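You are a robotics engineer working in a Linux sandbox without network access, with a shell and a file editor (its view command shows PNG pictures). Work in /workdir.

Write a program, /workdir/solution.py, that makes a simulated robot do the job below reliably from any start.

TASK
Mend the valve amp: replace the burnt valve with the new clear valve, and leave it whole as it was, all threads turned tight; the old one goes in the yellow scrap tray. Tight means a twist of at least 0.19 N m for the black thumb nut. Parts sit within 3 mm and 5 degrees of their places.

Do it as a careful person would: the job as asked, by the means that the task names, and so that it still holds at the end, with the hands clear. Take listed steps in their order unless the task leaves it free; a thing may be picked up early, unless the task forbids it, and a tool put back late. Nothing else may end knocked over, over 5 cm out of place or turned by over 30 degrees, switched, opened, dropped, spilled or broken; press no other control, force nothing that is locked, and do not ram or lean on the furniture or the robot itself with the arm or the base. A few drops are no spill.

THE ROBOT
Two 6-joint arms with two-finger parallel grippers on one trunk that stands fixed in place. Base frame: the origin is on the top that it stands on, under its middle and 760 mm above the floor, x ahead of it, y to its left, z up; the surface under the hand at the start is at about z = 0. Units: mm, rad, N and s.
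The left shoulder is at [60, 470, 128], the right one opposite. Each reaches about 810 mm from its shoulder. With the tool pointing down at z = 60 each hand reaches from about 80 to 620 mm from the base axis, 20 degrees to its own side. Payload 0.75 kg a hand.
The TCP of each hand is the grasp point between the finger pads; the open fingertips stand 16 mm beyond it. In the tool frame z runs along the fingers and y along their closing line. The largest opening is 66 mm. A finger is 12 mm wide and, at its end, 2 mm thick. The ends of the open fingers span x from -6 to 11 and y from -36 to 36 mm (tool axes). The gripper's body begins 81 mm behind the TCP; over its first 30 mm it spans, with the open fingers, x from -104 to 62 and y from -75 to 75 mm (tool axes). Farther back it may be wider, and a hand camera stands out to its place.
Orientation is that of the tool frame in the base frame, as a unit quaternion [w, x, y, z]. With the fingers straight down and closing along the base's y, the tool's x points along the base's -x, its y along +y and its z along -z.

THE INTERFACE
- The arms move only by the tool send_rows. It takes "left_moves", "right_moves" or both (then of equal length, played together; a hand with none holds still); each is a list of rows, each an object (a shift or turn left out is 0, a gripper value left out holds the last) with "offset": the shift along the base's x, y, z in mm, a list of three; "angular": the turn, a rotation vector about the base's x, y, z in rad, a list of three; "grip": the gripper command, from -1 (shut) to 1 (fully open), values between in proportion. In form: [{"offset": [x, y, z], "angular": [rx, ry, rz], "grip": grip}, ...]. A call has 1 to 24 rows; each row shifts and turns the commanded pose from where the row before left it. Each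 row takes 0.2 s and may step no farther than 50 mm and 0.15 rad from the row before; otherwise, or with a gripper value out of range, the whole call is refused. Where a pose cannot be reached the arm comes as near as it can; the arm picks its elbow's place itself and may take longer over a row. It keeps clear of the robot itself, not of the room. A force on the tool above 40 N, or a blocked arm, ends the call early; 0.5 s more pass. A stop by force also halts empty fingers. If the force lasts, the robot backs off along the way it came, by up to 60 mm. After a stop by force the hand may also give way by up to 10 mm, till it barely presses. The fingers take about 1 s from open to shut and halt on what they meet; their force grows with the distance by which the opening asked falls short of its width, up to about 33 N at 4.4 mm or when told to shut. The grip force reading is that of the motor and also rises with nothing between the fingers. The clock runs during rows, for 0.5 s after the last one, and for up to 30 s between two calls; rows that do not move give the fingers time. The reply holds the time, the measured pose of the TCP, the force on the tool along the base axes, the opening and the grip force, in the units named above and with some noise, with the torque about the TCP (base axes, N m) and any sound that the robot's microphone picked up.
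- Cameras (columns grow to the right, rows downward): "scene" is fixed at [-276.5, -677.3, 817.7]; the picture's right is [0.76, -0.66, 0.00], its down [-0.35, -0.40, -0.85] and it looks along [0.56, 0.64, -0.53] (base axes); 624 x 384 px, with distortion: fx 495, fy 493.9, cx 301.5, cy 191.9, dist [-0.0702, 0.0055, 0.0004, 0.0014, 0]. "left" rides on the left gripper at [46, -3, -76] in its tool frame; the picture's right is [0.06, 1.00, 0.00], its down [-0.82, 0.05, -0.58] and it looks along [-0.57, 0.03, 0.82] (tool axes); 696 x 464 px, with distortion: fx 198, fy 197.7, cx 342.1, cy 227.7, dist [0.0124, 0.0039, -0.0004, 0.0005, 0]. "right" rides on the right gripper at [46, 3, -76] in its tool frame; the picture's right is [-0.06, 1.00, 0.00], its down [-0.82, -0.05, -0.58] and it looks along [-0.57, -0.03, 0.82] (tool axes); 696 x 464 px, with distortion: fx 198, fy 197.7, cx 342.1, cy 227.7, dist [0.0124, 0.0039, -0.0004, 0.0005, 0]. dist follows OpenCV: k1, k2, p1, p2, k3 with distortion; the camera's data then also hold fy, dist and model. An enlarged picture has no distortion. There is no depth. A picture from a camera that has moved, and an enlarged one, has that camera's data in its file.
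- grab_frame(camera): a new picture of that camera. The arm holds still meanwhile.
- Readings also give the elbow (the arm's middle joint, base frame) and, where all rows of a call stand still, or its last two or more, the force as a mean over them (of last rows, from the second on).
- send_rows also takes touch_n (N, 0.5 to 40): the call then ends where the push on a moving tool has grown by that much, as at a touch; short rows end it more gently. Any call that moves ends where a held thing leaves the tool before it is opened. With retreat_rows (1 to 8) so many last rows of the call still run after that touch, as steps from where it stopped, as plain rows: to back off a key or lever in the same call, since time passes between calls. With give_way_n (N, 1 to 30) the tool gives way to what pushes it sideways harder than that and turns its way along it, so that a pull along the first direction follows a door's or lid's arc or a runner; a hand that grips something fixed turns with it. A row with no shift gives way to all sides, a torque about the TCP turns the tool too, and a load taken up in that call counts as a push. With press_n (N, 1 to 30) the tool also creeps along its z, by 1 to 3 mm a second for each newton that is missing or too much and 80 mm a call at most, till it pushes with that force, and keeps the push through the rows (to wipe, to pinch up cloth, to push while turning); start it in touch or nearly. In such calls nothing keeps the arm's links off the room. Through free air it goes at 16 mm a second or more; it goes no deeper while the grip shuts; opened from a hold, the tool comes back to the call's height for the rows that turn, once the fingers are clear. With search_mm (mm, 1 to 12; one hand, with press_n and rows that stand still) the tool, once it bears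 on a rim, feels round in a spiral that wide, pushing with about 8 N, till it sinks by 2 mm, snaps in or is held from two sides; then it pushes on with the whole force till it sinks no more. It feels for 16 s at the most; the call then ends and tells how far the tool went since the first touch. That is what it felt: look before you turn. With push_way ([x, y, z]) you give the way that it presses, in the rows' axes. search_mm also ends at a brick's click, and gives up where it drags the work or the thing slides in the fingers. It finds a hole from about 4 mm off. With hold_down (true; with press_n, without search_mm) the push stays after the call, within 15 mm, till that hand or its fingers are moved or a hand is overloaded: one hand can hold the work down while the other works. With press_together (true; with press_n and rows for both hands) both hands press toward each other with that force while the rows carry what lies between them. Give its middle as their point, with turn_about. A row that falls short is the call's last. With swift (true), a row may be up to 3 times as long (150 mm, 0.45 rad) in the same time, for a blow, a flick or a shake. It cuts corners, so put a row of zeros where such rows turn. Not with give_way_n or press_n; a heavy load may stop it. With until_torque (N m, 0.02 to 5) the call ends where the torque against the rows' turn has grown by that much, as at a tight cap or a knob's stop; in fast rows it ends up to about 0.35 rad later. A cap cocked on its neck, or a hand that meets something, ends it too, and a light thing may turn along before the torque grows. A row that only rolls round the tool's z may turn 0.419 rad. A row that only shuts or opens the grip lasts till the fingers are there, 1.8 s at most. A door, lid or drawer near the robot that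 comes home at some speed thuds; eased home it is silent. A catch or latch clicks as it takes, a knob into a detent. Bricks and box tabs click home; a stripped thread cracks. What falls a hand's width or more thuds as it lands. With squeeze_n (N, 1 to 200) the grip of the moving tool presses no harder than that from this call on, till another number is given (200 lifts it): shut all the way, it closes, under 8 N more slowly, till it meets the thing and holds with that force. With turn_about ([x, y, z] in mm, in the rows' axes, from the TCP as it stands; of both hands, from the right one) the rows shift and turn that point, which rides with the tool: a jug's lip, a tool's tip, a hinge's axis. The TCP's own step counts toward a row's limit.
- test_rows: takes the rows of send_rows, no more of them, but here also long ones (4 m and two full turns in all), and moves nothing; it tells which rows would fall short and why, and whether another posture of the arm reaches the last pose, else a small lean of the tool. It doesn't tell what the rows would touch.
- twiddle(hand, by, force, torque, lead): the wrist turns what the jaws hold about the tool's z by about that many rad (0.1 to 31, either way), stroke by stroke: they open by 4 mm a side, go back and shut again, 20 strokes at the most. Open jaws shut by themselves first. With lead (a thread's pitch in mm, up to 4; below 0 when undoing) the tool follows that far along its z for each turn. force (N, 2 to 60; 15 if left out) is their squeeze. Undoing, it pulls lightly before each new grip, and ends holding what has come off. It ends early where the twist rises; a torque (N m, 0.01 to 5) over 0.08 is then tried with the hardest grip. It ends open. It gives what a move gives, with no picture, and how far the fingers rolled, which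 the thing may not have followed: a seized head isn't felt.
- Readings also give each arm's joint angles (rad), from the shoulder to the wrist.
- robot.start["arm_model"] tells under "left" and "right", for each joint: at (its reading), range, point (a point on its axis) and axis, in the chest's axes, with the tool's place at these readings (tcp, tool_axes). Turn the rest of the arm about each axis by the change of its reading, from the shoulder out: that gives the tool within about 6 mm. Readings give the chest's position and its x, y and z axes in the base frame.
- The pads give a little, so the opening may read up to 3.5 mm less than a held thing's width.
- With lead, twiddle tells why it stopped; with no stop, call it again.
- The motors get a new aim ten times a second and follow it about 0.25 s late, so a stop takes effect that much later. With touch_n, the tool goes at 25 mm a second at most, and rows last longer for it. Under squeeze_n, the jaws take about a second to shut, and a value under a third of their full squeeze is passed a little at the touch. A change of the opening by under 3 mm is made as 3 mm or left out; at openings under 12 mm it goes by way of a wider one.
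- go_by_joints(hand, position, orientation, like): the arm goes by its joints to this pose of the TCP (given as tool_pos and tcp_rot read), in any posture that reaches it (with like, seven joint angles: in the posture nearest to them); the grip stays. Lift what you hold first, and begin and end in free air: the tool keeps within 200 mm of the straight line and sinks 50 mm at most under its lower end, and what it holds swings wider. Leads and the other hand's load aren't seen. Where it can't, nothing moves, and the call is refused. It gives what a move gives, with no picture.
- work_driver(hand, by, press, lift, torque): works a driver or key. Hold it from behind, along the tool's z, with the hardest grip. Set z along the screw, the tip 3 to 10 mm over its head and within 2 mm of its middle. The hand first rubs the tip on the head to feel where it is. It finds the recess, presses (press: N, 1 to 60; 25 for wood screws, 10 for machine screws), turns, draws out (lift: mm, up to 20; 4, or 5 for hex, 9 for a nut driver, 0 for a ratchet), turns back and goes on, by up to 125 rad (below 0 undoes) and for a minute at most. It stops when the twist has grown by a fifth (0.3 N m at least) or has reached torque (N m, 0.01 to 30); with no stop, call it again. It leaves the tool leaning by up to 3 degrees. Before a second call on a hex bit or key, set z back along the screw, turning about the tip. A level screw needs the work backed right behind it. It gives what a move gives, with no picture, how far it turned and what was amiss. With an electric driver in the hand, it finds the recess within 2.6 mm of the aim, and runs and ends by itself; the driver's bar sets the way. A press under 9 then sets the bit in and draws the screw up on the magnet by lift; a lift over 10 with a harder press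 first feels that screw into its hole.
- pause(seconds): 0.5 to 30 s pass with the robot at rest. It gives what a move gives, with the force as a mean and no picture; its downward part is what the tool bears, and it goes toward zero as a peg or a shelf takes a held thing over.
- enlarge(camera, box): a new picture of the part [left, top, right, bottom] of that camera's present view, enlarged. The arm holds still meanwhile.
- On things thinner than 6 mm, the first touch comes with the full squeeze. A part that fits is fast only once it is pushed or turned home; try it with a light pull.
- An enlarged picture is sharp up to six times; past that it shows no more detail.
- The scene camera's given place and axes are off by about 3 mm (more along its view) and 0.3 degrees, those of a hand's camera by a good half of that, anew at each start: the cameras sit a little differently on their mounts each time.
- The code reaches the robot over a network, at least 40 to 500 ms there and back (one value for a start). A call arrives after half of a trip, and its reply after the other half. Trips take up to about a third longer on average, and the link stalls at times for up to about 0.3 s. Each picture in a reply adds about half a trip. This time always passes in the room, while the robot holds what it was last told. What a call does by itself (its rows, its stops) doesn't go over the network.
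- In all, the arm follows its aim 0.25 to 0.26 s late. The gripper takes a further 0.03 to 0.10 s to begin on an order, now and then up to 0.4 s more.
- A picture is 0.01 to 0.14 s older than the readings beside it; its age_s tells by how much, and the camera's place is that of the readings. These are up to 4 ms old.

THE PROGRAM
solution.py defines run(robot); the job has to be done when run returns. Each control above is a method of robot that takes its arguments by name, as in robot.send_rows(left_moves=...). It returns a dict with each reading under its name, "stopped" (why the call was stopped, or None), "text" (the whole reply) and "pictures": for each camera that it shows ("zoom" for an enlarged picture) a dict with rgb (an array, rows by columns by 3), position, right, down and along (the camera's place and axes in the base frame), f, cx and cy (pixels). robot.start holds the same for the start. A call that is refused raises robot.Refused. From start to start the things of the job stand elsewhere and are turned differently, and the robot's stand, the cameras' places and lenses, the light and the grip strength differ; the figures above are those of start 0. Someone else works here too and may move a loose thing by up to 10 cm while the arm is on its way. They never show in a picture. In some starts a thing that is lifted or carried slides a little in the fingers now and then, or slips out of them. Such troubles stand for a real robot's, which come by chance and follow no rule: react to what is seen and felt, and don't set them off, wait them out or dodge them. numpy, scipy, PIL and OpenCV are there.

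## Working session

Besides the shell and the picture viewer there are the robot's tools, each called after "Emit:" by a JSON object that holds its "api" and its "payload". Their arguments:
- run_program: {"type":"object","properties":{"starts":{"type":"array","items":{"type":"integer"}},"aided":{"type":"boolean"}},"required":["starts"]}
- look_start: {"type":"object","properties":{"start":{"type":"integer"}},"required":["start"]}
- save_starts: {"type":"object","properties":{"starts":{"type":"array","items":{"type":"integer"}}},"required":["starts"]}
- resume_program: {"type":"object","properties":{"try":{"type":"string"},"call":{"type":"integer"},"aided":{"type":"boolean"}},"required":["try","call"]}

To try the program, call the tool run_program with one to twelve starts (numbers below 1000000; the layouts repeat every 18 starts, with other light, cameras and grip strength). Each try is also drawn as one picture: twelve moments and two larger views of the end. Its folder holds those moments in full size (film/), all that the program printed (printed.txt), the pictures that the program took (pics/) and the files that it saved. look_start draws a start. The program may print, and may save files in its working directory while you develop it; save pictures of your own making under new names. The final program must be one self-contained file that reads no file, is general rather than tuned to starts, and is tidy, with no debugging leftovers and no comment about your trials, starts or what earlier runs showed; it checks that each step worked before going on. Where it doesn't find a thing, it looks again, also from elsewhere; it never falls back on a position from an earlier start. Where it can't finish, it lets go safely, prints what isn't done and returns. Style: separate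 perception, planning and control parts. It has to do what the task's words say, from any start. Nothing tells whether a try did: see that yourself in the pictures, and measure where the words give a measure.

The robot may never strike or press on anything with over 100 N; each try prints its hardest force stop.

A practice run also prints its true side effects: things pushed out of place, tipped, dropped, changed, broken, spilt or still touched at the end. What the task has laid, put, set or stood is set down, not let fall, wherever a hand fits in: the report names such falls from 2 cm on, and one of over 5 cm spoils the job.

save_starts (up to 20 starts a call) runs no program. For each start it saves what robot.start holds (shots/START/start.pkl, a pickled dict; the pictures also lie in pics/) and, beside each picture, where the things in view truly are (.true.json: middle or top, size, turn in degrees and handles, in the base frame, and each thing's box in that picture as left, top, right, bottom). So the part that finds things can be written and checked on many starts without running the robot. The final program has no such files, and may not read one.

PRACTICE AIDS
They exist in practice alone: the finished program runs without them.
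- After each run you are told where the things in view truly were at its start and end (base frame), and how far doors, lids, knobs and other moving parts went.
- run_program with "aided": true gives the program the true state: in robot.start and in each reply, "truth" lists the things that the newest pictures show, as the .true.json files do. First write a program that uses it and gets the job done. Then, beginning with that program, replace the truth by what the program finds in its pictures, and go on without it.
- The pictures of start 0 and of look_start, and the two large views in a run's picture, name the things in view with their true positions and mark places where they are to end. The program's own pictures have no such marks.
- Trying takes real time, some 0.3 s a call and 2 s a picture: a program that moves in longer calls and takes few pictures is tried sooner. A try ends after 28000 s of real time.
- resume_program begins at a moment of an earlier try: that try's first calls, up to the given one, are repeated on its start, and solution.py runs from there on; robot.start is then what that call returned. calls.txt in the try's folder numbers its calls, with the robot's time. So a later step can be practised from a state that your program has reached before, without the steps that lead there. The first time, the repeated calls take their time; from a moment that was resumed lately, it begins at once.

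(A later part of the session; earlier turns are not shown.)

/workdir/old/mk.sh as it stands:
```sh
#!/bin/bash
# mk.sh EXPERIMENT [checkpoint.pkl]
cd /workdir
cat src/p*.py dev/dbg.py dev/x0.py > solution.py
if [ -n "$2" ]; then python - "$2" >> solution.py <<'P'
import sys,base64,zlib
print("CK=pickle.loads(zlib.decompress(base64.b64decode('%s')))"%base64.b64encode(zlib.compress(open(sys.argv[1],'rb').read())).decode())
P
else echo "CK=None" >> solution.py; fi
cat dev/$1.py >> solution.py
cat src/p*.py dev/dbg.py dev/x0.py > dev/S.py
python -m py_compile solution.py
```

```bash
cd /workdir && cat src/p6_job.py; cat dev/mk.sh
```

```text
class Worker:
    """The skills of the arm that does the job: looking, searching, carrying, picking, placing and inserting."""

    NUDGES = [(0, 0), (0, 0)] + [(r * np.cos(a), r * np.sin(a)) for r in (1.2, 2.4) for a in np.arange(4) * np.pi / 2 + r]

    def __init__(self, robot, side):
        self.arm = Arm(robot, side)
        self.bench = self.arm.bench
        self.planner = Planner(self.bench)

    def check_hold(self):
        body = self.bench.held
        if body and self.arm.opening < self.planner.hold(body).width - 8:
            self.bench.lose(body)
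            raise Trouble(f"the {body.name} has left the fingers")

    def look(self, closely_at=None):
        """Updates the bench from a new picture, and from an enlarged one of the given part if that is small."""
        self.check_hold()
        fit = self.bench.update(self.arm.picture())
        if closely_at not in (None, self.bench.guard):
            middle = apply(self.bench.pose(closely_at), closely_at.solids[0].points.mean(0))
            fit = self.bench.update(self.arm.close_up(middle))
        return fit

    def expect(self, body, fit, share=0.55):
        """Gives a part up for lost unless the fit shows it."""
        if not fit.shows(body, share):
            self.bench.lose(body)
            raise Trouble(f"the {body.name} is not where it should be")

    def spot(self, body):
        """Looks for a lost part in the present view, closely at each likely place."""
        bench, picture = self.bench, self.look().picture
        if body is bench.tray:
            return bench.find_tray(picture)
        return bench.recall(body, self.arm.close_up(bench.middle(body))) or any(
            bench.recognise(body, patch, self.arm.close_up((bench.pose(bench.board) @ patch)[:3, 3]))
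            for patch in bench.patches(body, picture))

    def locate(self, body):
        """Searches for a part, if it is lost, from one view after another."""
        if body.located or self.spot(body):
            return
        for view in self.planner.search_views(body):
            self.travel(view)
            if self.spot(body):
                return
        raise Trouble(f"the {body.name} is nowhere to be seen")

    def go(self, *corners):
        poses = self.planner.way(self.arm.pose, *corners)
        arrived = not poses or self.arm.follow(poses)
        self.check_hold()
        if not arrived:
            raise Trouble("the arm was stopped on its way")

    def travel(self, goal):
        """Goes up, across and down to the goal."""
        arm, planner = self.arm, self.planner
        end = planner.over(goal)
        wrist = planner.joints(planner.within_reach(end))[5]
        if abs(wrist - arm.joints[5]) > 1:
            self.go(planner.over(arm.pose))
            arm.roll_to(wrist, step=0.2 if self.bench.held is self.bench.guard else 0.41)
        self.go(planner.over(arm.pose), end, goal)

    def retreat(self):
        """Lets go of all but a carried part, and rises into free air from whatever state a trouble has left."""
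        arm = self.arm
        with suppress(Trouble):
            self.check_hold()
        if not self.bench.held:
            arm.grip(arm.opening + 16)
        arm.rise(max(self.planner.transit_height() - arm.pose[2, 3], 0))
        arm.sync()
        self.check_hold()

    def reach(self, body, *goals):
        """Brings the open fingers round a part that is to go to these poses."""
        arm, hold = self.arm, self.planner.hold(body)
        self.locate(body)
        grip = self.planner.grip(body, *goals)
        self.travel(raised(self.bench.pose(body) @ grip, hold.hover))
        arm.grip(hold.opening)
        self.bench.loosen(body, spread(0.3, 0))
        self.expect(body, self.look(body))
        arm.glide(raised(self.bench.pose(body) @ grip, hold.hover - 17), 8)
        arm.glide(self.bench.pose(body) @ grip, 6)
        self.expect(body, self.look(), 0.35)
        arm.settle(self.bench.pose(body) @ grip, 0.7)

    def clasp(self, body, squeeze):
        self.arm.grip(0, squeeze_n=squeeze)
        if abs(self.arm.opening - self.planner.hold(body).width) > 4.5:
            self.bench.lose(body)
            raise Trouble(f"the fingers did not shut on the {body.name}")

    def pick(self, body, *goals):
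        self.reach(body, *goals)
        self.clasp(body, self.planner.hold(body).squeeze)
        self.bench.take(body)

    def lift(self, height):
        """Draws the held part straight up out of its place, and sees that it came along."""
        arm, body, start = self.arm, self.bench.held, self.arm.pose
        arm.glide(raised(start, height), 3, free=False)
        arm.glide(raised(arm.pose, 20), 10)
        if not self.look().shows(body, 0.4):
            arm.glide(start, 5, free=False)
            self.bench.lose(body)
            raise Trouble(f"the {body.name} did not come along")

    def obtain(self, body, height, *goals):
        """Picks a part up from wherever it is, unless the hand has it already."""
        if body is not self.bench.held:
            self.pick(body, *goals)
            self.lift(height)

    def release(self, support, seat, doubt):
        """Lets go of the held part, which now has this pose on a support, and looks at it from above."""
        arm, body = self.arm, self.bench.held
        hold = self.planner.hold(body)
        arm.relax()
        arm.grip(hold.opening)
        self.bench.put(body, support, seat, doubt)
        arm.glide(raised(arm.pose, hold.hover), 8)
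        self.expect(body, self.look(body))

    def set_down(self, seat):
        """Sets the held part down at this seat on the board."""
        arm, bench, body = self.arm, self.bench, self.bench.held
        self.travel(self.planner.carrying(body, bench.board, raised(seat, 35)))
        self.look()
        arm.glide(self.planner.carrying(body, bench.board, raised(seat, 6)), 8)
        arm.glide(self.planner.carrying(body, bench.board, raised(seat, -2)), 2, free=False)
        self.check_hold()
        rest = bench.pose(body, bench.board)
        if rest[2, 3] > seat[2, 3] + 5:
            raise Trouble(f"the {body.name} did not get down")
        self.release(bench.board, frame(seat[:3, :3], (*rest[:2, 3], seat[2, 3])),
                     spread(3, 3, 4) if bench.lies(body) else spread(1.5, 0.1, 0.1, 1.5 * (body is bench.guard)))

    def park(self):
        self.set_down(self.planner.parking(self.bench.held))

    def hover_to_lay(self, place):
        self.travel(raised(self.planner.laying(self.bench.held, place)[0], 50))
        return self.look().picture

    def lay(self, place):
        """Lays the valve that the hand holds upright over a place down flat on it, and backs away."""
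        arm, valve = self.arm, self.bench.held
        poses = self.planner.laying(valve, place)
        arm.glide(raised(poses[0], 8), 10)
        arm.grip(0, squeeze_n=8)
        self.check_hold()
        arm.follow([raised(poses[0], 4), raised(poses[0], 1)] + [raised(pose, -2) for pose in poses], free=False)
        arm.grip(VALVE_HOLD.opening)
        self.bench.put(valve, None, frame(None, place), spread(0, 0))
        self.bench.lose(valve)
        self.go(arm.pose @ shift(z=-50), raised(poses[0], 70))

    def insert(self, seat, depth, proof=lambda: True):
        """Slides the held part down to a seat on the amp, which it enters this far above it.

        It tries again a little to the side as long as the part isn't seen there, or fails the proof.
        """
        arm, bench, body = self.arm, self.bench, self.bench.held

        def aim(height, nudge=(0, 0)):
            return self.planner.carrying(body, bench.amp, shift(*nudge, height) @ seat)

        self.travel(aim(depth + 25))
        self.look(body)
        for nudge in self.NUDGES:
            arm.glide(aim(depth + 6, nudge), 6)
            self.look(body)
            tip = apply(bench.pose(body, bench.hand), (0, 0, -self.planner.hold(body).depth))
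            arm.settle(aim(depth, nudge), 0.35, tip, above=4)
            arm.sink(bench.offset(body, seat)[1] - depth + 5)
            if depth > 5 and bench.offset(body, seat)[1] < depth - 2:
                arm.glide(aim(-2), 1.5, free=False)
            self.look()
            beside, height, turn = bench.offset(body, seat)
            if beside < 3 and height < depth / 2 and turn < 3 * DEG and proof():
                return
            arm.glide(raised(arm.pose, depth + 12 - height), 3, free=False)
        raise Trouble(f"the {body.name} does not go into its place")

    def let_go(self):
        """Sets down what the hand holds, on a free place if it can, else right below; then takes the hand away."""
        arm, bench = self.arm, self.bench
        with suppress(Trouble):
            self.retreat()
            if bench.held and bench.held.solids is VALVE and not bench.lies(bench.held):
                place = apply(bench.pose(bench.board), self.planner.parking(bench.held)[:3, 3] * (1, 1, 0))
                self.hover_to_lay(place)
                self.lay(place)
            elif bench.held:
                self.park()
        with suppress(Trouble):
            if bench.held:
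                arm.rise(-arm.pose[2, 3], touch_n=5)
                bench.lose(bench.held)
            self.retreat()


# ======================================================================================
# The job
# ======================================================================================

class Job(Worker):
    """The steps of the repair. Each one checks its own result, and can be taken up again after a trouble."""

    ATTEMPTS = 5
    TIGHT = 0.19
    LEAD = THREAD_PITCH / (2 * np.pi)

    def __init__(self, robot):
        pictures = [Picture(robot.start["pictures"][camera]) for camera in ("scene", "left", "right")]
        self.mats = by_score([mat for picture in pictures for mat in find_mats(picture, picture.pose)])
        super().__init__(robot, "right" if self.mats and self.mats[0][1, 3] < 0 else "left")
        self.burnt, self.socket = None, None

    def steps(self):
        return [("find the amp and the tray", self.prepare),
                ("take off the first thumb nut", lambda: self.remove_nut(0)),
                ("take off the second thumb nut", lambda: self.remove_nut(1)),
                ("take off the guard", self.remove_guard),
                ("tell which valve is burnt", self.inspect),
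                ("pull the burnt valve", self.pull_valve),
                ("lay the burnt valve in the scrap tray", self.scrap),
                ("plug in the new valve", self.fit_valve),
                ("put the guard back", self.fit_guard),
                ("screw the first thumb nut tight", lambda: self.fit_nut(0)),
                ("screw the second thumb nut tight", lambda: self.fit_nut(1)),
                ("take the hand away", self.withdraw)]

    def attempt(self, step):
        """Does a step; after a trouble it backs off, takes a new look at the board and tries again."""
        for count in range(self.ATTEMPTS):
            try:
                if count:
                    self.retreat()
                    self.survey()
                step()
                return True
            except Trouble as trouble:
                print(f"Trouble: {trouble}.")
        return False

    def survey(self):
        """Makes sure where the board and the amp are, from as many views as it takes."""
        arm, bench, planner = self.arm, self.bench, self.planner
        if not bench.held:
            arm.grip(66)
        mats = [bench.pose(bench.board)] if bench.amp.located else self.mats[:2]
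        views = [view for mat in mats for view in planner.overviews(mat)] + list(planner.sweep())
        for view in views:
            self.travel(view)
            picture = arm.picture()
            if bench.discover(picture):
                return
            for closer in [view for mat in bench.mats(picture)[:1] for view in planner.overviews(mat)][:1]:
                self.travel(closer)
                if bench.discover(arm.picture()):
                    return
        raise Trouble("the amp is not to be seen")

    def prepare(self):
        if not self.bench.amp.located:
            self.arm.sync()
            self.survey()
        self.locate(self.bench.tray)

    def nut_seat(self, index, height=0.0):
        return shift(*STUDS[index], GUARD_HEIGHT + height)

    def nut_height(self, index):
        return np.clip(self.bench.offset(self.bench.nuts[index], self.nut_seat(index))[1], 0, THREAD_LENGTH)

    def on_stud(self, index):
        nut = self.bench.nuts[index]
        self.locate(nut)
        return self.bench.sits(nut, self.nut_seat(index), THREAD_LENGTH + 4)

    def regrip(self, nut, wrist, squeeze):
        """Opens, rolls the wrist to this angle, and shuts on the nut again, in line with its stud."""
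        arm, bench = self.arm, self.bench
        arm.grip(NUT_HOLD.opening + 10)
        arm.roll_to(wrist)
        self.expect(nut, self.look(), 0.45)
        arm.settle(bench.pose(nut) @ pointing_down((0, 0, NUT_HOLD.height), yaw_of(bench.pose(bench.hand, nut))), 0.9)
        arm.relax()
        self.clasp(nut, squeeze)

    def turn_nut(self, index, angle, step=0.41, **options):
        """Turns the gripped nut, positive to tighten, and follows it along the thread. Gives the angle turned."""
        arm, before = self.arm, self.arm.joints[5]
        whole = arm.roll(angle, step, **options)
        turned = before - arm.joints[5]
        height = np.clip(self.nut_height(index) - turned * self.LEAD, 0, THREAD_LENGTH)
        self.bench.put(self.bench.nuts[index], self.bench.amp, self.nut_seat(index, height), spread(0.1, 0.3))
        if not whole:
            raise Trouble("a thumb nut does not turn freely")
        return turned

    def comes_off(self, nut):
        """Pulls lightly at the gripped nut, and takes it along if it follows."""
        arm, bench, start = self.arm, self.bench, self.arm.pose
        bench.take(nut)
        arm.glide(raised(start, 6), 2, free=False)
        if arm.pose[2, 3] > start[2, 3] + 3:
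            self.lift(10)
            return True
        bench.put(nut, *bench.taken_from, spread(0.1, 0.3))
        arm.bear(start, 0)
        return False

    def unscrew(self, index):
        """Turns a nut off its stud, till it comes along with the hand."""
        arm, nut = self.arm, self.bench.nuts[index]
        self.reach(nut)
        left = (THREAD_LENGTH - self.nut_height(index)) / self.LEAD
        if left < 2 * np.pi:
            self.clasp(nut, NUT_HOLD.squeeze)
            if self.comes_off(nut):
                return
        for stroke in range(14):
            self.regrip(nut, -arm.WRIST_RANGE, NUT_HOLD.squeeze if stroke else 200)
            if not stroke:
                left += self.turn_nut(index, -0.5, 0.05)
            left += self.turn_nut(index, arm.joints[5] - arm.WRIST_RANGE)
            if left < 0 and self.comes_off(nut):
                return
        raise Trouble("a thumb nut does not come off")

    def remove_nut(self, index):
        if self.on_stud(index):
            self.unscrew(index)
        self.obtain(self.bench.nuts[index], 10)
        self.park()

    def remove_guard(self):
        self.obtain(self.bench.guard, 20)
        self.park()

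    def inspect(self):
        """Tells the burnt valve by its dull top."""
        arm, bench = self.arm, self.bench
        amp = bench.pose(bench.amp)
        tops = [apply(amp, (GUARD_AT[0] + x, 0, SOCKET_HEIGHT + VALVE_HEIGHT)) for x in (0, -30, 20)]
        for view in self.planner.views(tops, tops[0][2] + 70, amp, 18 * DEG):
            self.travel(view)
            self.look()
            gloss = [bench.gloss(arm.close_up(apply(bench.pose(valve), (0, 0, 45)), 4), valve) for valve in bench.valves]
            if min(gloss) < 0.6 * max(gloss):
                index = int(np.argmin(gloss))
                self.burnt, self.socket = bench.valves[index], shift(*SOCKETS[index], SOCKET_HEIGHT)
                self.burnt.name = "burnt valve"
                return
        raise Trouble("neither valve looks burnt")

    def pull_valve(self):
        arm, bench, valve = self.arm, self.bench, self.burnt
        self.locate(valve)
        if not bench.sits(valve, self.socket, PIN_LENGTH):
            return
        self.pick(valve)
        line, free = arm.pose, CONTACT_LENGTH - bench.offset(valve, self.socket)[1]
        for force in range(8, 65, 4):
            pulled = arm.bear(line, -force)
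            self.check_hold()
            if arm.pose[2, 3] > line[2, 3] + max(free, 0) + 2:
                bench.loosen(valve, spread(3, 3, 5))
                arm.glide(raised(line, max(arm.pose[2, 3] - line[2, 3], PIN_LENGTH) + 4), 3, free=False)
                return self.lift(5)
            if not pulled:
                break
        arm.relax()
        bench.lose(valve)
        raise Trouble("the burnt valve does not come out")

    def scrap(self):
        bench, planner, valve, tray = self.bench, self.planner, self.burnt, self.bench.tray
        self.locate(valve)
        if bench.in_tray(valve):
            return
        self.obtain(valve, 15)
        for view in planner.views([bench.pose(tray)[:3, 3]], 200):
            self.travel(view)
        bench.lose(tray)
        self.locate(tray)
        if bench.lies(valve):
            flat = bench.pose(tray, bench.board) @ shift(z=TRAY_FLOOR + VALVE_RADIUS) @ LYING
            self.set_down(planner.seat(valve, bench.board, flat))
            return
        if bench.tray_floor(self.hover_to_lay(apply(bench.pose(tray), TRAY_FLOOR * UP)))[0] < 0.7:
            bench.lose(tray)
            raise Trouble("the tray is not where it should be")
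        self.lay(apply(bench.pose(tray), TRAY_FLOOR * UP))
        if bench.tray_floor(self.look().picture)[1] < 0.05:
            raise Trouble("the burnt valve does not show in the tray")

    def stand_up(self, valve):
        """Stands a fallen valve in its block again, so that it can be taken from above."""
        bench = self.bench
        self.obtain(valve, 10)
        seat = self.planner.seat(valve, bench.amp, bench.pose(bench.board, bench.amp) @ shift(*BLOCK_AT, BLOCK_HEIGHT))
        self.insert(seat, PIN_LENGTH)
        self.release(bench.board, bench.pose(valve, bench.board), spread(1.0, 1.0, 2.0))

    def press_home(self):
        """Pushes the held valve into the socket, harder and harder till it snaps. True if it went in."""
        arm, bench, valve = self.arm, self.bench, self.bench.held
        seat = self.socket @ upright((0, 0, 0), yaw_of(bench.pose(valve, bench.amp)))
        line, start = self.planner.carrying(valve, bench.amp, seat), arm.pose[2, 3]
        for force in range(12, 65, 4):
            if not arm.bear(line, force) or arm.push > 33:
                break
            if arm.heard("snap"):
                arm.bear(line, force - 4)
                break
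        arm.bear(line, 0)
        return arm.pose[2, 3] < start - CONTACT_LENGTH / 2

    def fit_valve(self):
        bench, valve = self.bench, self.bench.spare
        self.locate(valve)
        if tilt_of(bench.pose(valve, bench.hand if valve is bench.held else None)) > 30 * DEG:
            self.stand_up(valve)
        if bench.sits(valve, self.socket, CONTACT_LENGTH + 1):
            self.pick(valve)
            self.press_home()
        else:
            self.obtain(valve, 15, bench.pose(bench.amp) @ self.socket)
            self.insert(raised(self.socket, CONTACT_LENGTH), PIN_LENGTH - CONTACT_LENGTH, self.press_home)
        self.look()
        self.release(bench.amp, bench.pose(valve, bench.amp), spread(0.5, 1.0, 1.0))
        beside, height, turn = bench.offset(valve, self.socket)
        if beside > 2 or height > 2 or turn > 4 * DEG:
            raise Trouble("the new valve is not home")

    def fit_guard(self):
        bench, guard = self.bench, self.bench.guard
        seat = shift(*GUARD_AT, GUARD_HEIGHT)
        self.obtain(guard, 15 if guard.parent is bench.amp else 5)
        seat = self.planner.turned(guard, bench.amp, seat, count=2)[0]
        self.insert(seat, STUD_HEIGHT - GUARD_HEIGHT + GUARD_PLATE)
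        self.release(bench.amp, bench.pose(guard, bench.amp), spread(1.0, 1.0, 0.5, 0.5))
        beside, height, turn = bench.offset(guard, seat)
        if beside > 2.5 or height > 2 or turn > 2 * DEG:
            raise Trouble("the guard does not lie on its posts")
        bench.put(guard, bench.amp, seat, spread(0.7, 0.05, 0.05, 0.4))

    def fit_nut(self, index):
        arm, bench, nut = self.arm, self.bench, self.bench.nuts[index]
        if self.on_stud(index):
            self.reach(nut)
            left = self.nut_height(index) / self.LEAD - 4.0
        else:
            seat = self.nut_seat(index, THREAD_LENGTH)
            self.obtain(nut, 5)
            self.insert(self.planner.seat(nut, bench.amp, seat), STUD_HEIGHT - seat[2, 3])
            arm.relax()
            bench.put(nut, bench.amp, seat, spread(0.3, 0.3))
            left = THREAD_LENGTH / self.LEAD - 1.0
        while left > 0.2:
            self.regrip(nut, arm.WRIST_RANGE, NUT_HOLD.squeeze)
            left -= self.turn_nut(index, min(left, arm.joints[5] + arm.WRIST_RANGE), until_torque=0.3)
        self.tighten(index)
        arm.grip(NUT_HOLD.opening)
        arm.glide(raised(arm.pose, NUT_HOLD.hover), 8)
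        bench.loosen(nut, spread(0, 1))
        self.expect(nut, self.look(nut))
        if self.nut_height(index) > 1.5:
            raise Trouble("a thumb nut is stuck above the guard")

    def tighten(self, index):
        """Turns a nut on in small steps till its twist, beyond the wrist's own friction, is well over tight."""
        arm, twists = self.arm, []
        for _ in range(4):
            self.regrip(self.bench.nuts[index], 2.0, 200)
            while arm.joints[5] > -2.0:
                friction = min(np.median(twists[:6]), 0.2) if twists else 0.2
                recent = np.array(twists[-4:] or [0.0]) - friction
                if recent[-1] > 1.75 * self.TIGHT or recent.min() > 1.25 * self.TIGHT:
                    return
                self.turn_nut(index, 0.07 if recent[-1] > 0.08 else 0.15)
                twists.append(arm.twist)
        raise Trouble("a thumb nut does not get tight")

    def withdraw(self):
        self.go(raised(self.arm.pose, max(330 - self.arm.pose[2, 3], 0)))


def run(robot):
    job = Job(robot)
    steps = job.steps()
    for number, (_, step) in enumerate(steps):
        if not job.attempt(step):
            job.let_go()
            print("Not done: " + "; ".join(name for name, _ in steps[number:]) + ".")
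            return
    print("The amp is mended.")
#!/bin/bash
# mk.sh [-c checkpoint.pkl] [-s last step] [-x experiment]
cd /workdir
cat src/p*.py dev/dbg.py > dev/S.py; cp dev/S.py solution.py
while getopts c:s:x:d: o; do case $o in
c) python - "$OPTARG" >> solution.py <<'P'
import sys,base64,zlib
print("CK=zlib.decompress(base64.b64decode('%s'))"%base64.b64encode(zlib.compress(open(sys.argv[1],'rb').read())).decode())
P
;;
s) echo "STOP_AFTER=$OPTARG" >> solution.py;;
d) echo "DROPS=$OPTARG" >> solution.py;;
x) cat dev/$OPTARG.py >> solution.py;;
esac; done
python -m py_compile solution.py
```

```bash
cd /workdir && cat dev/dbg.py; cat dev/lg.sh; cat dev/l2.sh; cat dev/ed.py; ls runs | tail -20; ls dev
```

```text
# ---------------------------------------------------------------- development only
import pickle, base64, zlib, time, io, traceback
from PIL import Image
np.set_printoptions(precision=2,suppress=True,linewidth=170)
class Log:
    f=None; n=0; truth=None; job=None; save=True
def log(*a):
    if Log.f is None: Log.f=open('log.txt','w')
    print(*a,file=Log.f,flush=True)
def six(T): return np.r_[T[:3,3],np.degrees(rotvec(T[:3,:3]))]
def tsix(T): return np.r_[T[:3,3],np.degrees(rotvec(T[:3,:3]@pointing_down((0,0,0),yaw_of(T))[:3,:3].T))[:2],np.degrees(yaw_of(T))]
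def dsix(d): return np.r_[d[:3],np.degrees(d[3:])]
def fm(v,p=1): return '['+' '.join(('%.*f'%(p,x)) for x in v)+']'
class Spy:
    def __init__(s,robot,first=0): s.r=robot; s.start=robot.start; s.Refused=robot.Refused; Log.n=first; Log.truth=robot.start.get('truth')
    def __getattr__(s,name):
        f=getattr(s.r,name)
        def call(**k):
            r=f(**k); Log.n+=1
            if r.get('truth'): Log.truth=r['truth']
            if name not in('grab_frame','enlarge'):
                side='right' if 'right_moves' in k or k.get('hand')=='right' else 'left'
                rows=k.get(side+'_moves'); a=name
                if rows:
                    a='%dr %s %.2f'%(len(rows),fm(np.sum([w.get('offset',[0,0,0]) for w in rows],0)),np.sum([w.get('angular',[0,0,0]) for w in rows],0)[2])
                    if 'grip' in rows[0]: a+=' g%.0f'%((rows[0]['grip']+1)*33)
                    a+=''.join(' %s=%s'%(x,y) for x,y in k.items() if not x.endswith('_moves'))
                log('#%d'%Log.n,a,'t',r.get('t'),'p',fm(r[side+'_tool_pos']),'J6 %.3f'%r[side+'_joint angles'][6],'F',fm(r[side+'_wrist_force']),'T',fm(r[side+'_torque'],2),'op',r.get(side+'_opening'),r.get(side+'_grip_force'),
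                    ('STOP '+r['stopped'][:110]) if r['stopped'] else '',{x:y for x,y in r.items() if x not in KNOWN and not x.startswith(('left_','right_','left joints','right joints','stopped'))} or '')
            return r
        return call
KNOWN={'stopped','text','t','chest position','chest axes','pictures','truth','taken'}
def draw(fit,fn=None,k=1):
    im=np.clip(fit.picture.rgb,0,255).astype(np.uint8)
    if k!=1: im=cv2.resize(im,None,fx=k,fy=k,interpolation=cv2.INTER_CUBIC)
    lay=fit.world.layout(fit.state)
    for e in fit.edges:
        err,_,noise=fit.misfit(e,lay); uv=e.pixels+err[:,None]*e.normals
        for a,g in zip(uv,e.found&(abs(err)<2*noise)):
            x,y=np.round((a+.5)*k-.5).astype(int); im[max(y,0):y+2,max(x,0):x+2]=(0,255,0) if g else (255,0,255)
    if fn: Image.fromarray(im).save(fn)
    return im
G=globals()
class Pk(pickle.Pickler):
    def persistent_id(s,o):
        if isinstance(o,Spy): return '@robot'
        if isinstance(o,type) and G.get(o.__name__) is o and o.__module__==Body.__module__: return o.__name__
        for n in('BOARD','AMP','GUARD','NUT','VALVE','TRAY'):
            if o is G[n]: return n
def dumps(o):
    b=io.BytesIO(); Pk(b).dump(o); return b.getvalue()
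def loads(data,robot=None):
    class U(pickle.Unpickler):
        def persistent_load(s,n): return robot if n=='@robot' else G[n]
    return U(io.BytesIO(data)).load()
def save_look(world,pic,tag=''):
    if not Log.save: return
    name='L%03d%s'%(Log.n,tag)
    Image.fromarray(pic.rgb.astype(np.uint8)).save(name+'.png',compress_level=1)
    open(name+'.pkl','wb').write(dumps(dict(world=world,truth=Log.truth,pic={k:v for k,v in pic.__dict__.items() if k!='rgb'})))
def load_look(name):
    d=loads(open(name+'.pkl','rb').read()); p=Picture.__new__(Picture); p.__dict__.update(d['pic']); p.rgb=np.array(Image.open(name+'.png').convert('RGB'),np.float32); p.truth=d['truth']
    return d['world'],p
def checkpoint(job,step):
    a=job.arm; r,w=a.reply,getattr(a,'whole',None); a.reply={k:v for k,v in r.items() if k!='pictures'}; a.whole=None
    open('ck%03d.pkl'%Log.n,'wb').write(dumps(dict(job=job,n=Log.n,step=step))); a.reply,a.whole=r,w
def short(b,w): return {'thumb nut':'nut%d'%(b is w.nuts[1]),'fitted valve':'v%d'%(b is w.valves[1]),'burnt valve':'burnt','new valve':'new'}.get(b.name,b.name)
def truth(*names):
    for t in (Log.truth or []):
        if any(n in t['name'] for n in names): log('   T',t['name'],t.get('centre',t.get('top')),t.get('yaw'),t.get('tilt'))
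def instrument():
    def after(cls,name,report,before=None):
        f=getattr(cls,name)
        def g(s,*a,**k):
            m=before(s,*a) if before else None
            r=f(s,*a,**k); report(s,m,r,*a); return r
        setattr(cls,name,g)
    def pre(w,pic,*a):
        save_look(w,pic); return w.pose(w.hand,w.amp)
    def post(w,h0,fit,pic):
        held=[b for b in w.parts if b.parent is w.hand]
        log('#%d look'%Log.n,' '.join('%s:%d/%.2f'%(short(b,w),*fit.agreement(b)) for b in w.parts if fit.agreement(b)[0]>7),'| hand',fm(tsix(w.pose(w.hand,w.amp))),'corr',fm(dsix(gap(h0,w.pose(w.hand,w.amp)))),
            *(('| held',fm(six(w.pose(held[0],w.amp))),'grip',fm(tsix(w.pose(w.hand,held[0])))) if held else ()))
        if held:
            p=w.pose(held[0])[:3,3]; c=[t for t in (Log.truth or []) if held[0].name.split()[-1] in t['name'] and 'centre' in t and 'amp' not in t['name']]
            if c: t=min(c,key=lambda t: norm(np.array(t['centre'][:2])-p[:2])); log('   T',t['name'],t['centre'],t['yaw'],t['tilt'])
    after(Bench,'update',post,pre)
    after(Bench,'discover',lambda w,m,r,p: log('   discover',r,fm(six(w.pose(w.board))),fm(six(w.pose(w.amp,w.board))),fm(np.degrees(w.state[:6]))),lambda w,p: save_look(w,p,'d'))
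    after(Bench,'find_tray',lambda w,m,r,p: log('   tray',r,fm(six(w.pose(w.tray,w.board)))))
    after(Bench,'gloss',lambda w,m,r,p,v: log('   gloss',short(v,w),r),lambda w,p,v: save_look(w,p,'g'))
    after(Bench,'tray_floor',lambda w,m,r,p: log('   tray_floor',r),lambda w,p: save_look(w,p,'t'))
    after(Bench,'patches',lambda w,m,r,b,p: log('   patches',short(b,w),[fm((w.pose(w.board)@x)[:3,3],0) for x in r]),lambda w,b,p: save_look(w,p,'s'))
    after(Bench,'confirm',lambda w,m,r,pl,p,sh: r and (log('   confirm',r,fm(six(w.pose(pl[0][0]))),'mid',fm(w.middle(pl[0][0]))),truth(pl[0][0].name.split()[-1])),lambda w,pl,p,sh: save_look(w,p,'c'))
    after(Fit,'shows',lambda f,m,r,b,*a: r or log('   not shown',short(b,f.world),'%d/%.2f'%f.agreement(b)))
    after(Arm,'settle',lambda a,m,r,goal,tol,tip=(0,0,0),*k: log('   settled',fm(dsix(gap(a.pose,goal))),'beside %.2f'%a.fine_steps(goal,tip)[3],'sag',fm(a.friction.state[:,0]*1e3,0),'play',fm(a.friction.state[:,1]*1e3,0)))
    after(Arm,'send',lambda a,m,r,*k: log('      lag',fm(a.lag()*1e3,0)))
    after(Arm,'bear',lambda a,m,r,line,force: log('   bear',force,fm(dsix(gap(a.pose,line)))))
    after(Bench,'offset',lambda w,m,r,b,seat: log('   offset',short(b,w),'%.1f %.1f %.1f'%(r[0],r[1],r[2]/DEG)))
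    for n in('travel','reach','lift','release','park','insert','regrip','retreat','survey','spot','lay','let_go','stand_up'):
        for cls in(Worker,Job):
            if n in cls.__dict__: after(cls,n,lambda *a: None,lambda *a,n=n: log('-',n))
    after(Job,'turn_nut',lambda j,m,r,*a: log('   turned %.3f twist %.2f'%(r,j.arm.twist)))
    go=Worker.go
    def dropping(s,*corners):
        b=s.bench.held
        if b and Log.step in DROPS:
            kind,amount=DROPS.pop(Log.step); arm=s.arm; log('** TEST',kind,amount)
            if kind=='drop': arm.glide(raised(arm.pose,amount),10)
            if kind=='mid': go(s,*corners[:-2],moved(s.planner.over(arm.pose),gap(s.planner.over(arm.pose),s.planner.over(corners[-1]))*amount))
            arm.grip(arm.opening+14); arm.call('pause',seconds=1.5); arm.grip(0); s.check_hold()
        return go(s,*corners)
    Worker.go=dropping
    steps=Job.steps
    def numbered(job):
        Log.job=job
        def wrap_step(i,name,f):
            def g():
                log('== STEP',i,name,'call',Log.n); checkpoint(job,i); Log.step=i
                if i>STOP_AFTER: raise SystemError('stop')
                try: f()
                except Trouble as e: log('!! TROUBLE',type(e).__name__,e); raise
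            return g
        return [(n,wrap_step(i,n,f)) for i,(n,f) in enumerate(steps(job))][Log.first:]
    Job.steps=numbered
Log.first=0; Log.step=-1; DROPS={}; STOP_AFTER=99; CK=None; EXPERIMENT=None
plain_run=run
def run(robot):
    instrument(); t0=time.process_time()
    if CK:
        spy=Spy(robot); d=loads(CK,spy); Log.n=d['n']; Log.first=d['step']; job=d['job']
        if 'left_tool_pos' in robot.start: job.arm.reply=robot.start
        Job.__new__=lambda cls,r: job; Job.__init__=lambda s,r: None
    else: spy=Spy(robot)
    try:
        if EXPERIMENT: EXPERIMENT(job if CK else Job(spy))
        else: plain_run(spy)
    except SystemError: pass
    except Exception: log(traceback.format_exc()); print(traceback.format_exc()[-600:])
    log('cpu',time.process_time()-t0)
#!/bin/bash
# lg.sh RUN [width]
awk '/^      lag/{printf " |%s", substr($0,10); next} /^   (bear|turned|T )/{printf " /%s", $0; next} {printf "\n%s", $0}' /workdir/runs/$1/log.txt | sed 's/  */ /g' | cut -c1-${2:-220}
#!/bin/bash
# l2.sh RUN : compact log
bash /workdir/dev/lg.sh $1 900 | sed 's/corr \[[^]]*\]//; s/ T \[[^]]*\]//; s/ | \[[-0-9 ]*\]//; s/\/ T \(red valve amp\|valve amp leaflet\|steel valve guard \[26\|clear valve \[240.0, 18\)[^/]*//g' | cut -c1-${2:-230}
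def sub(f,a,b):
    f='/workdir/'+f; s=open(f).read(); assert s.count(a)==1,(f,a,s.count(a)); open(f,'w').write(s.replace(a,b))
def between(f,a,b,new):
    f='/workdir/'+f; s=open(f).read(); i=s.index(a); j=s.index(b,i) if b else len(s); open(f,'w').write(s[:i]+new+s[j:])
031_start16
031_start17
031_start40
031_start9
032_start0
033_start10
033_start14
033_start17
034_start17
035_start17
036_start101
036_start102
036_start103
036_start104
036_start105
036_start106
036_start107
036_start108
037_start17
038_start105
S.py
dbg.py
ed.py
l2.sh
lg.sh
mk.sh
mont.py
plot.py
shares.py
slides.py
t1.py
t10.py
t11.py
t12.py
t13.py
t14.py
t15.py
t2.py
t3.py
t4.py
t5.py
t6.py
t7.py
t8.py
t9.py
tslides.py
v.py
x1.py
```

```bash
cd /workdir && bash dev/mk.sh && echo ok
```

```text
ok
```

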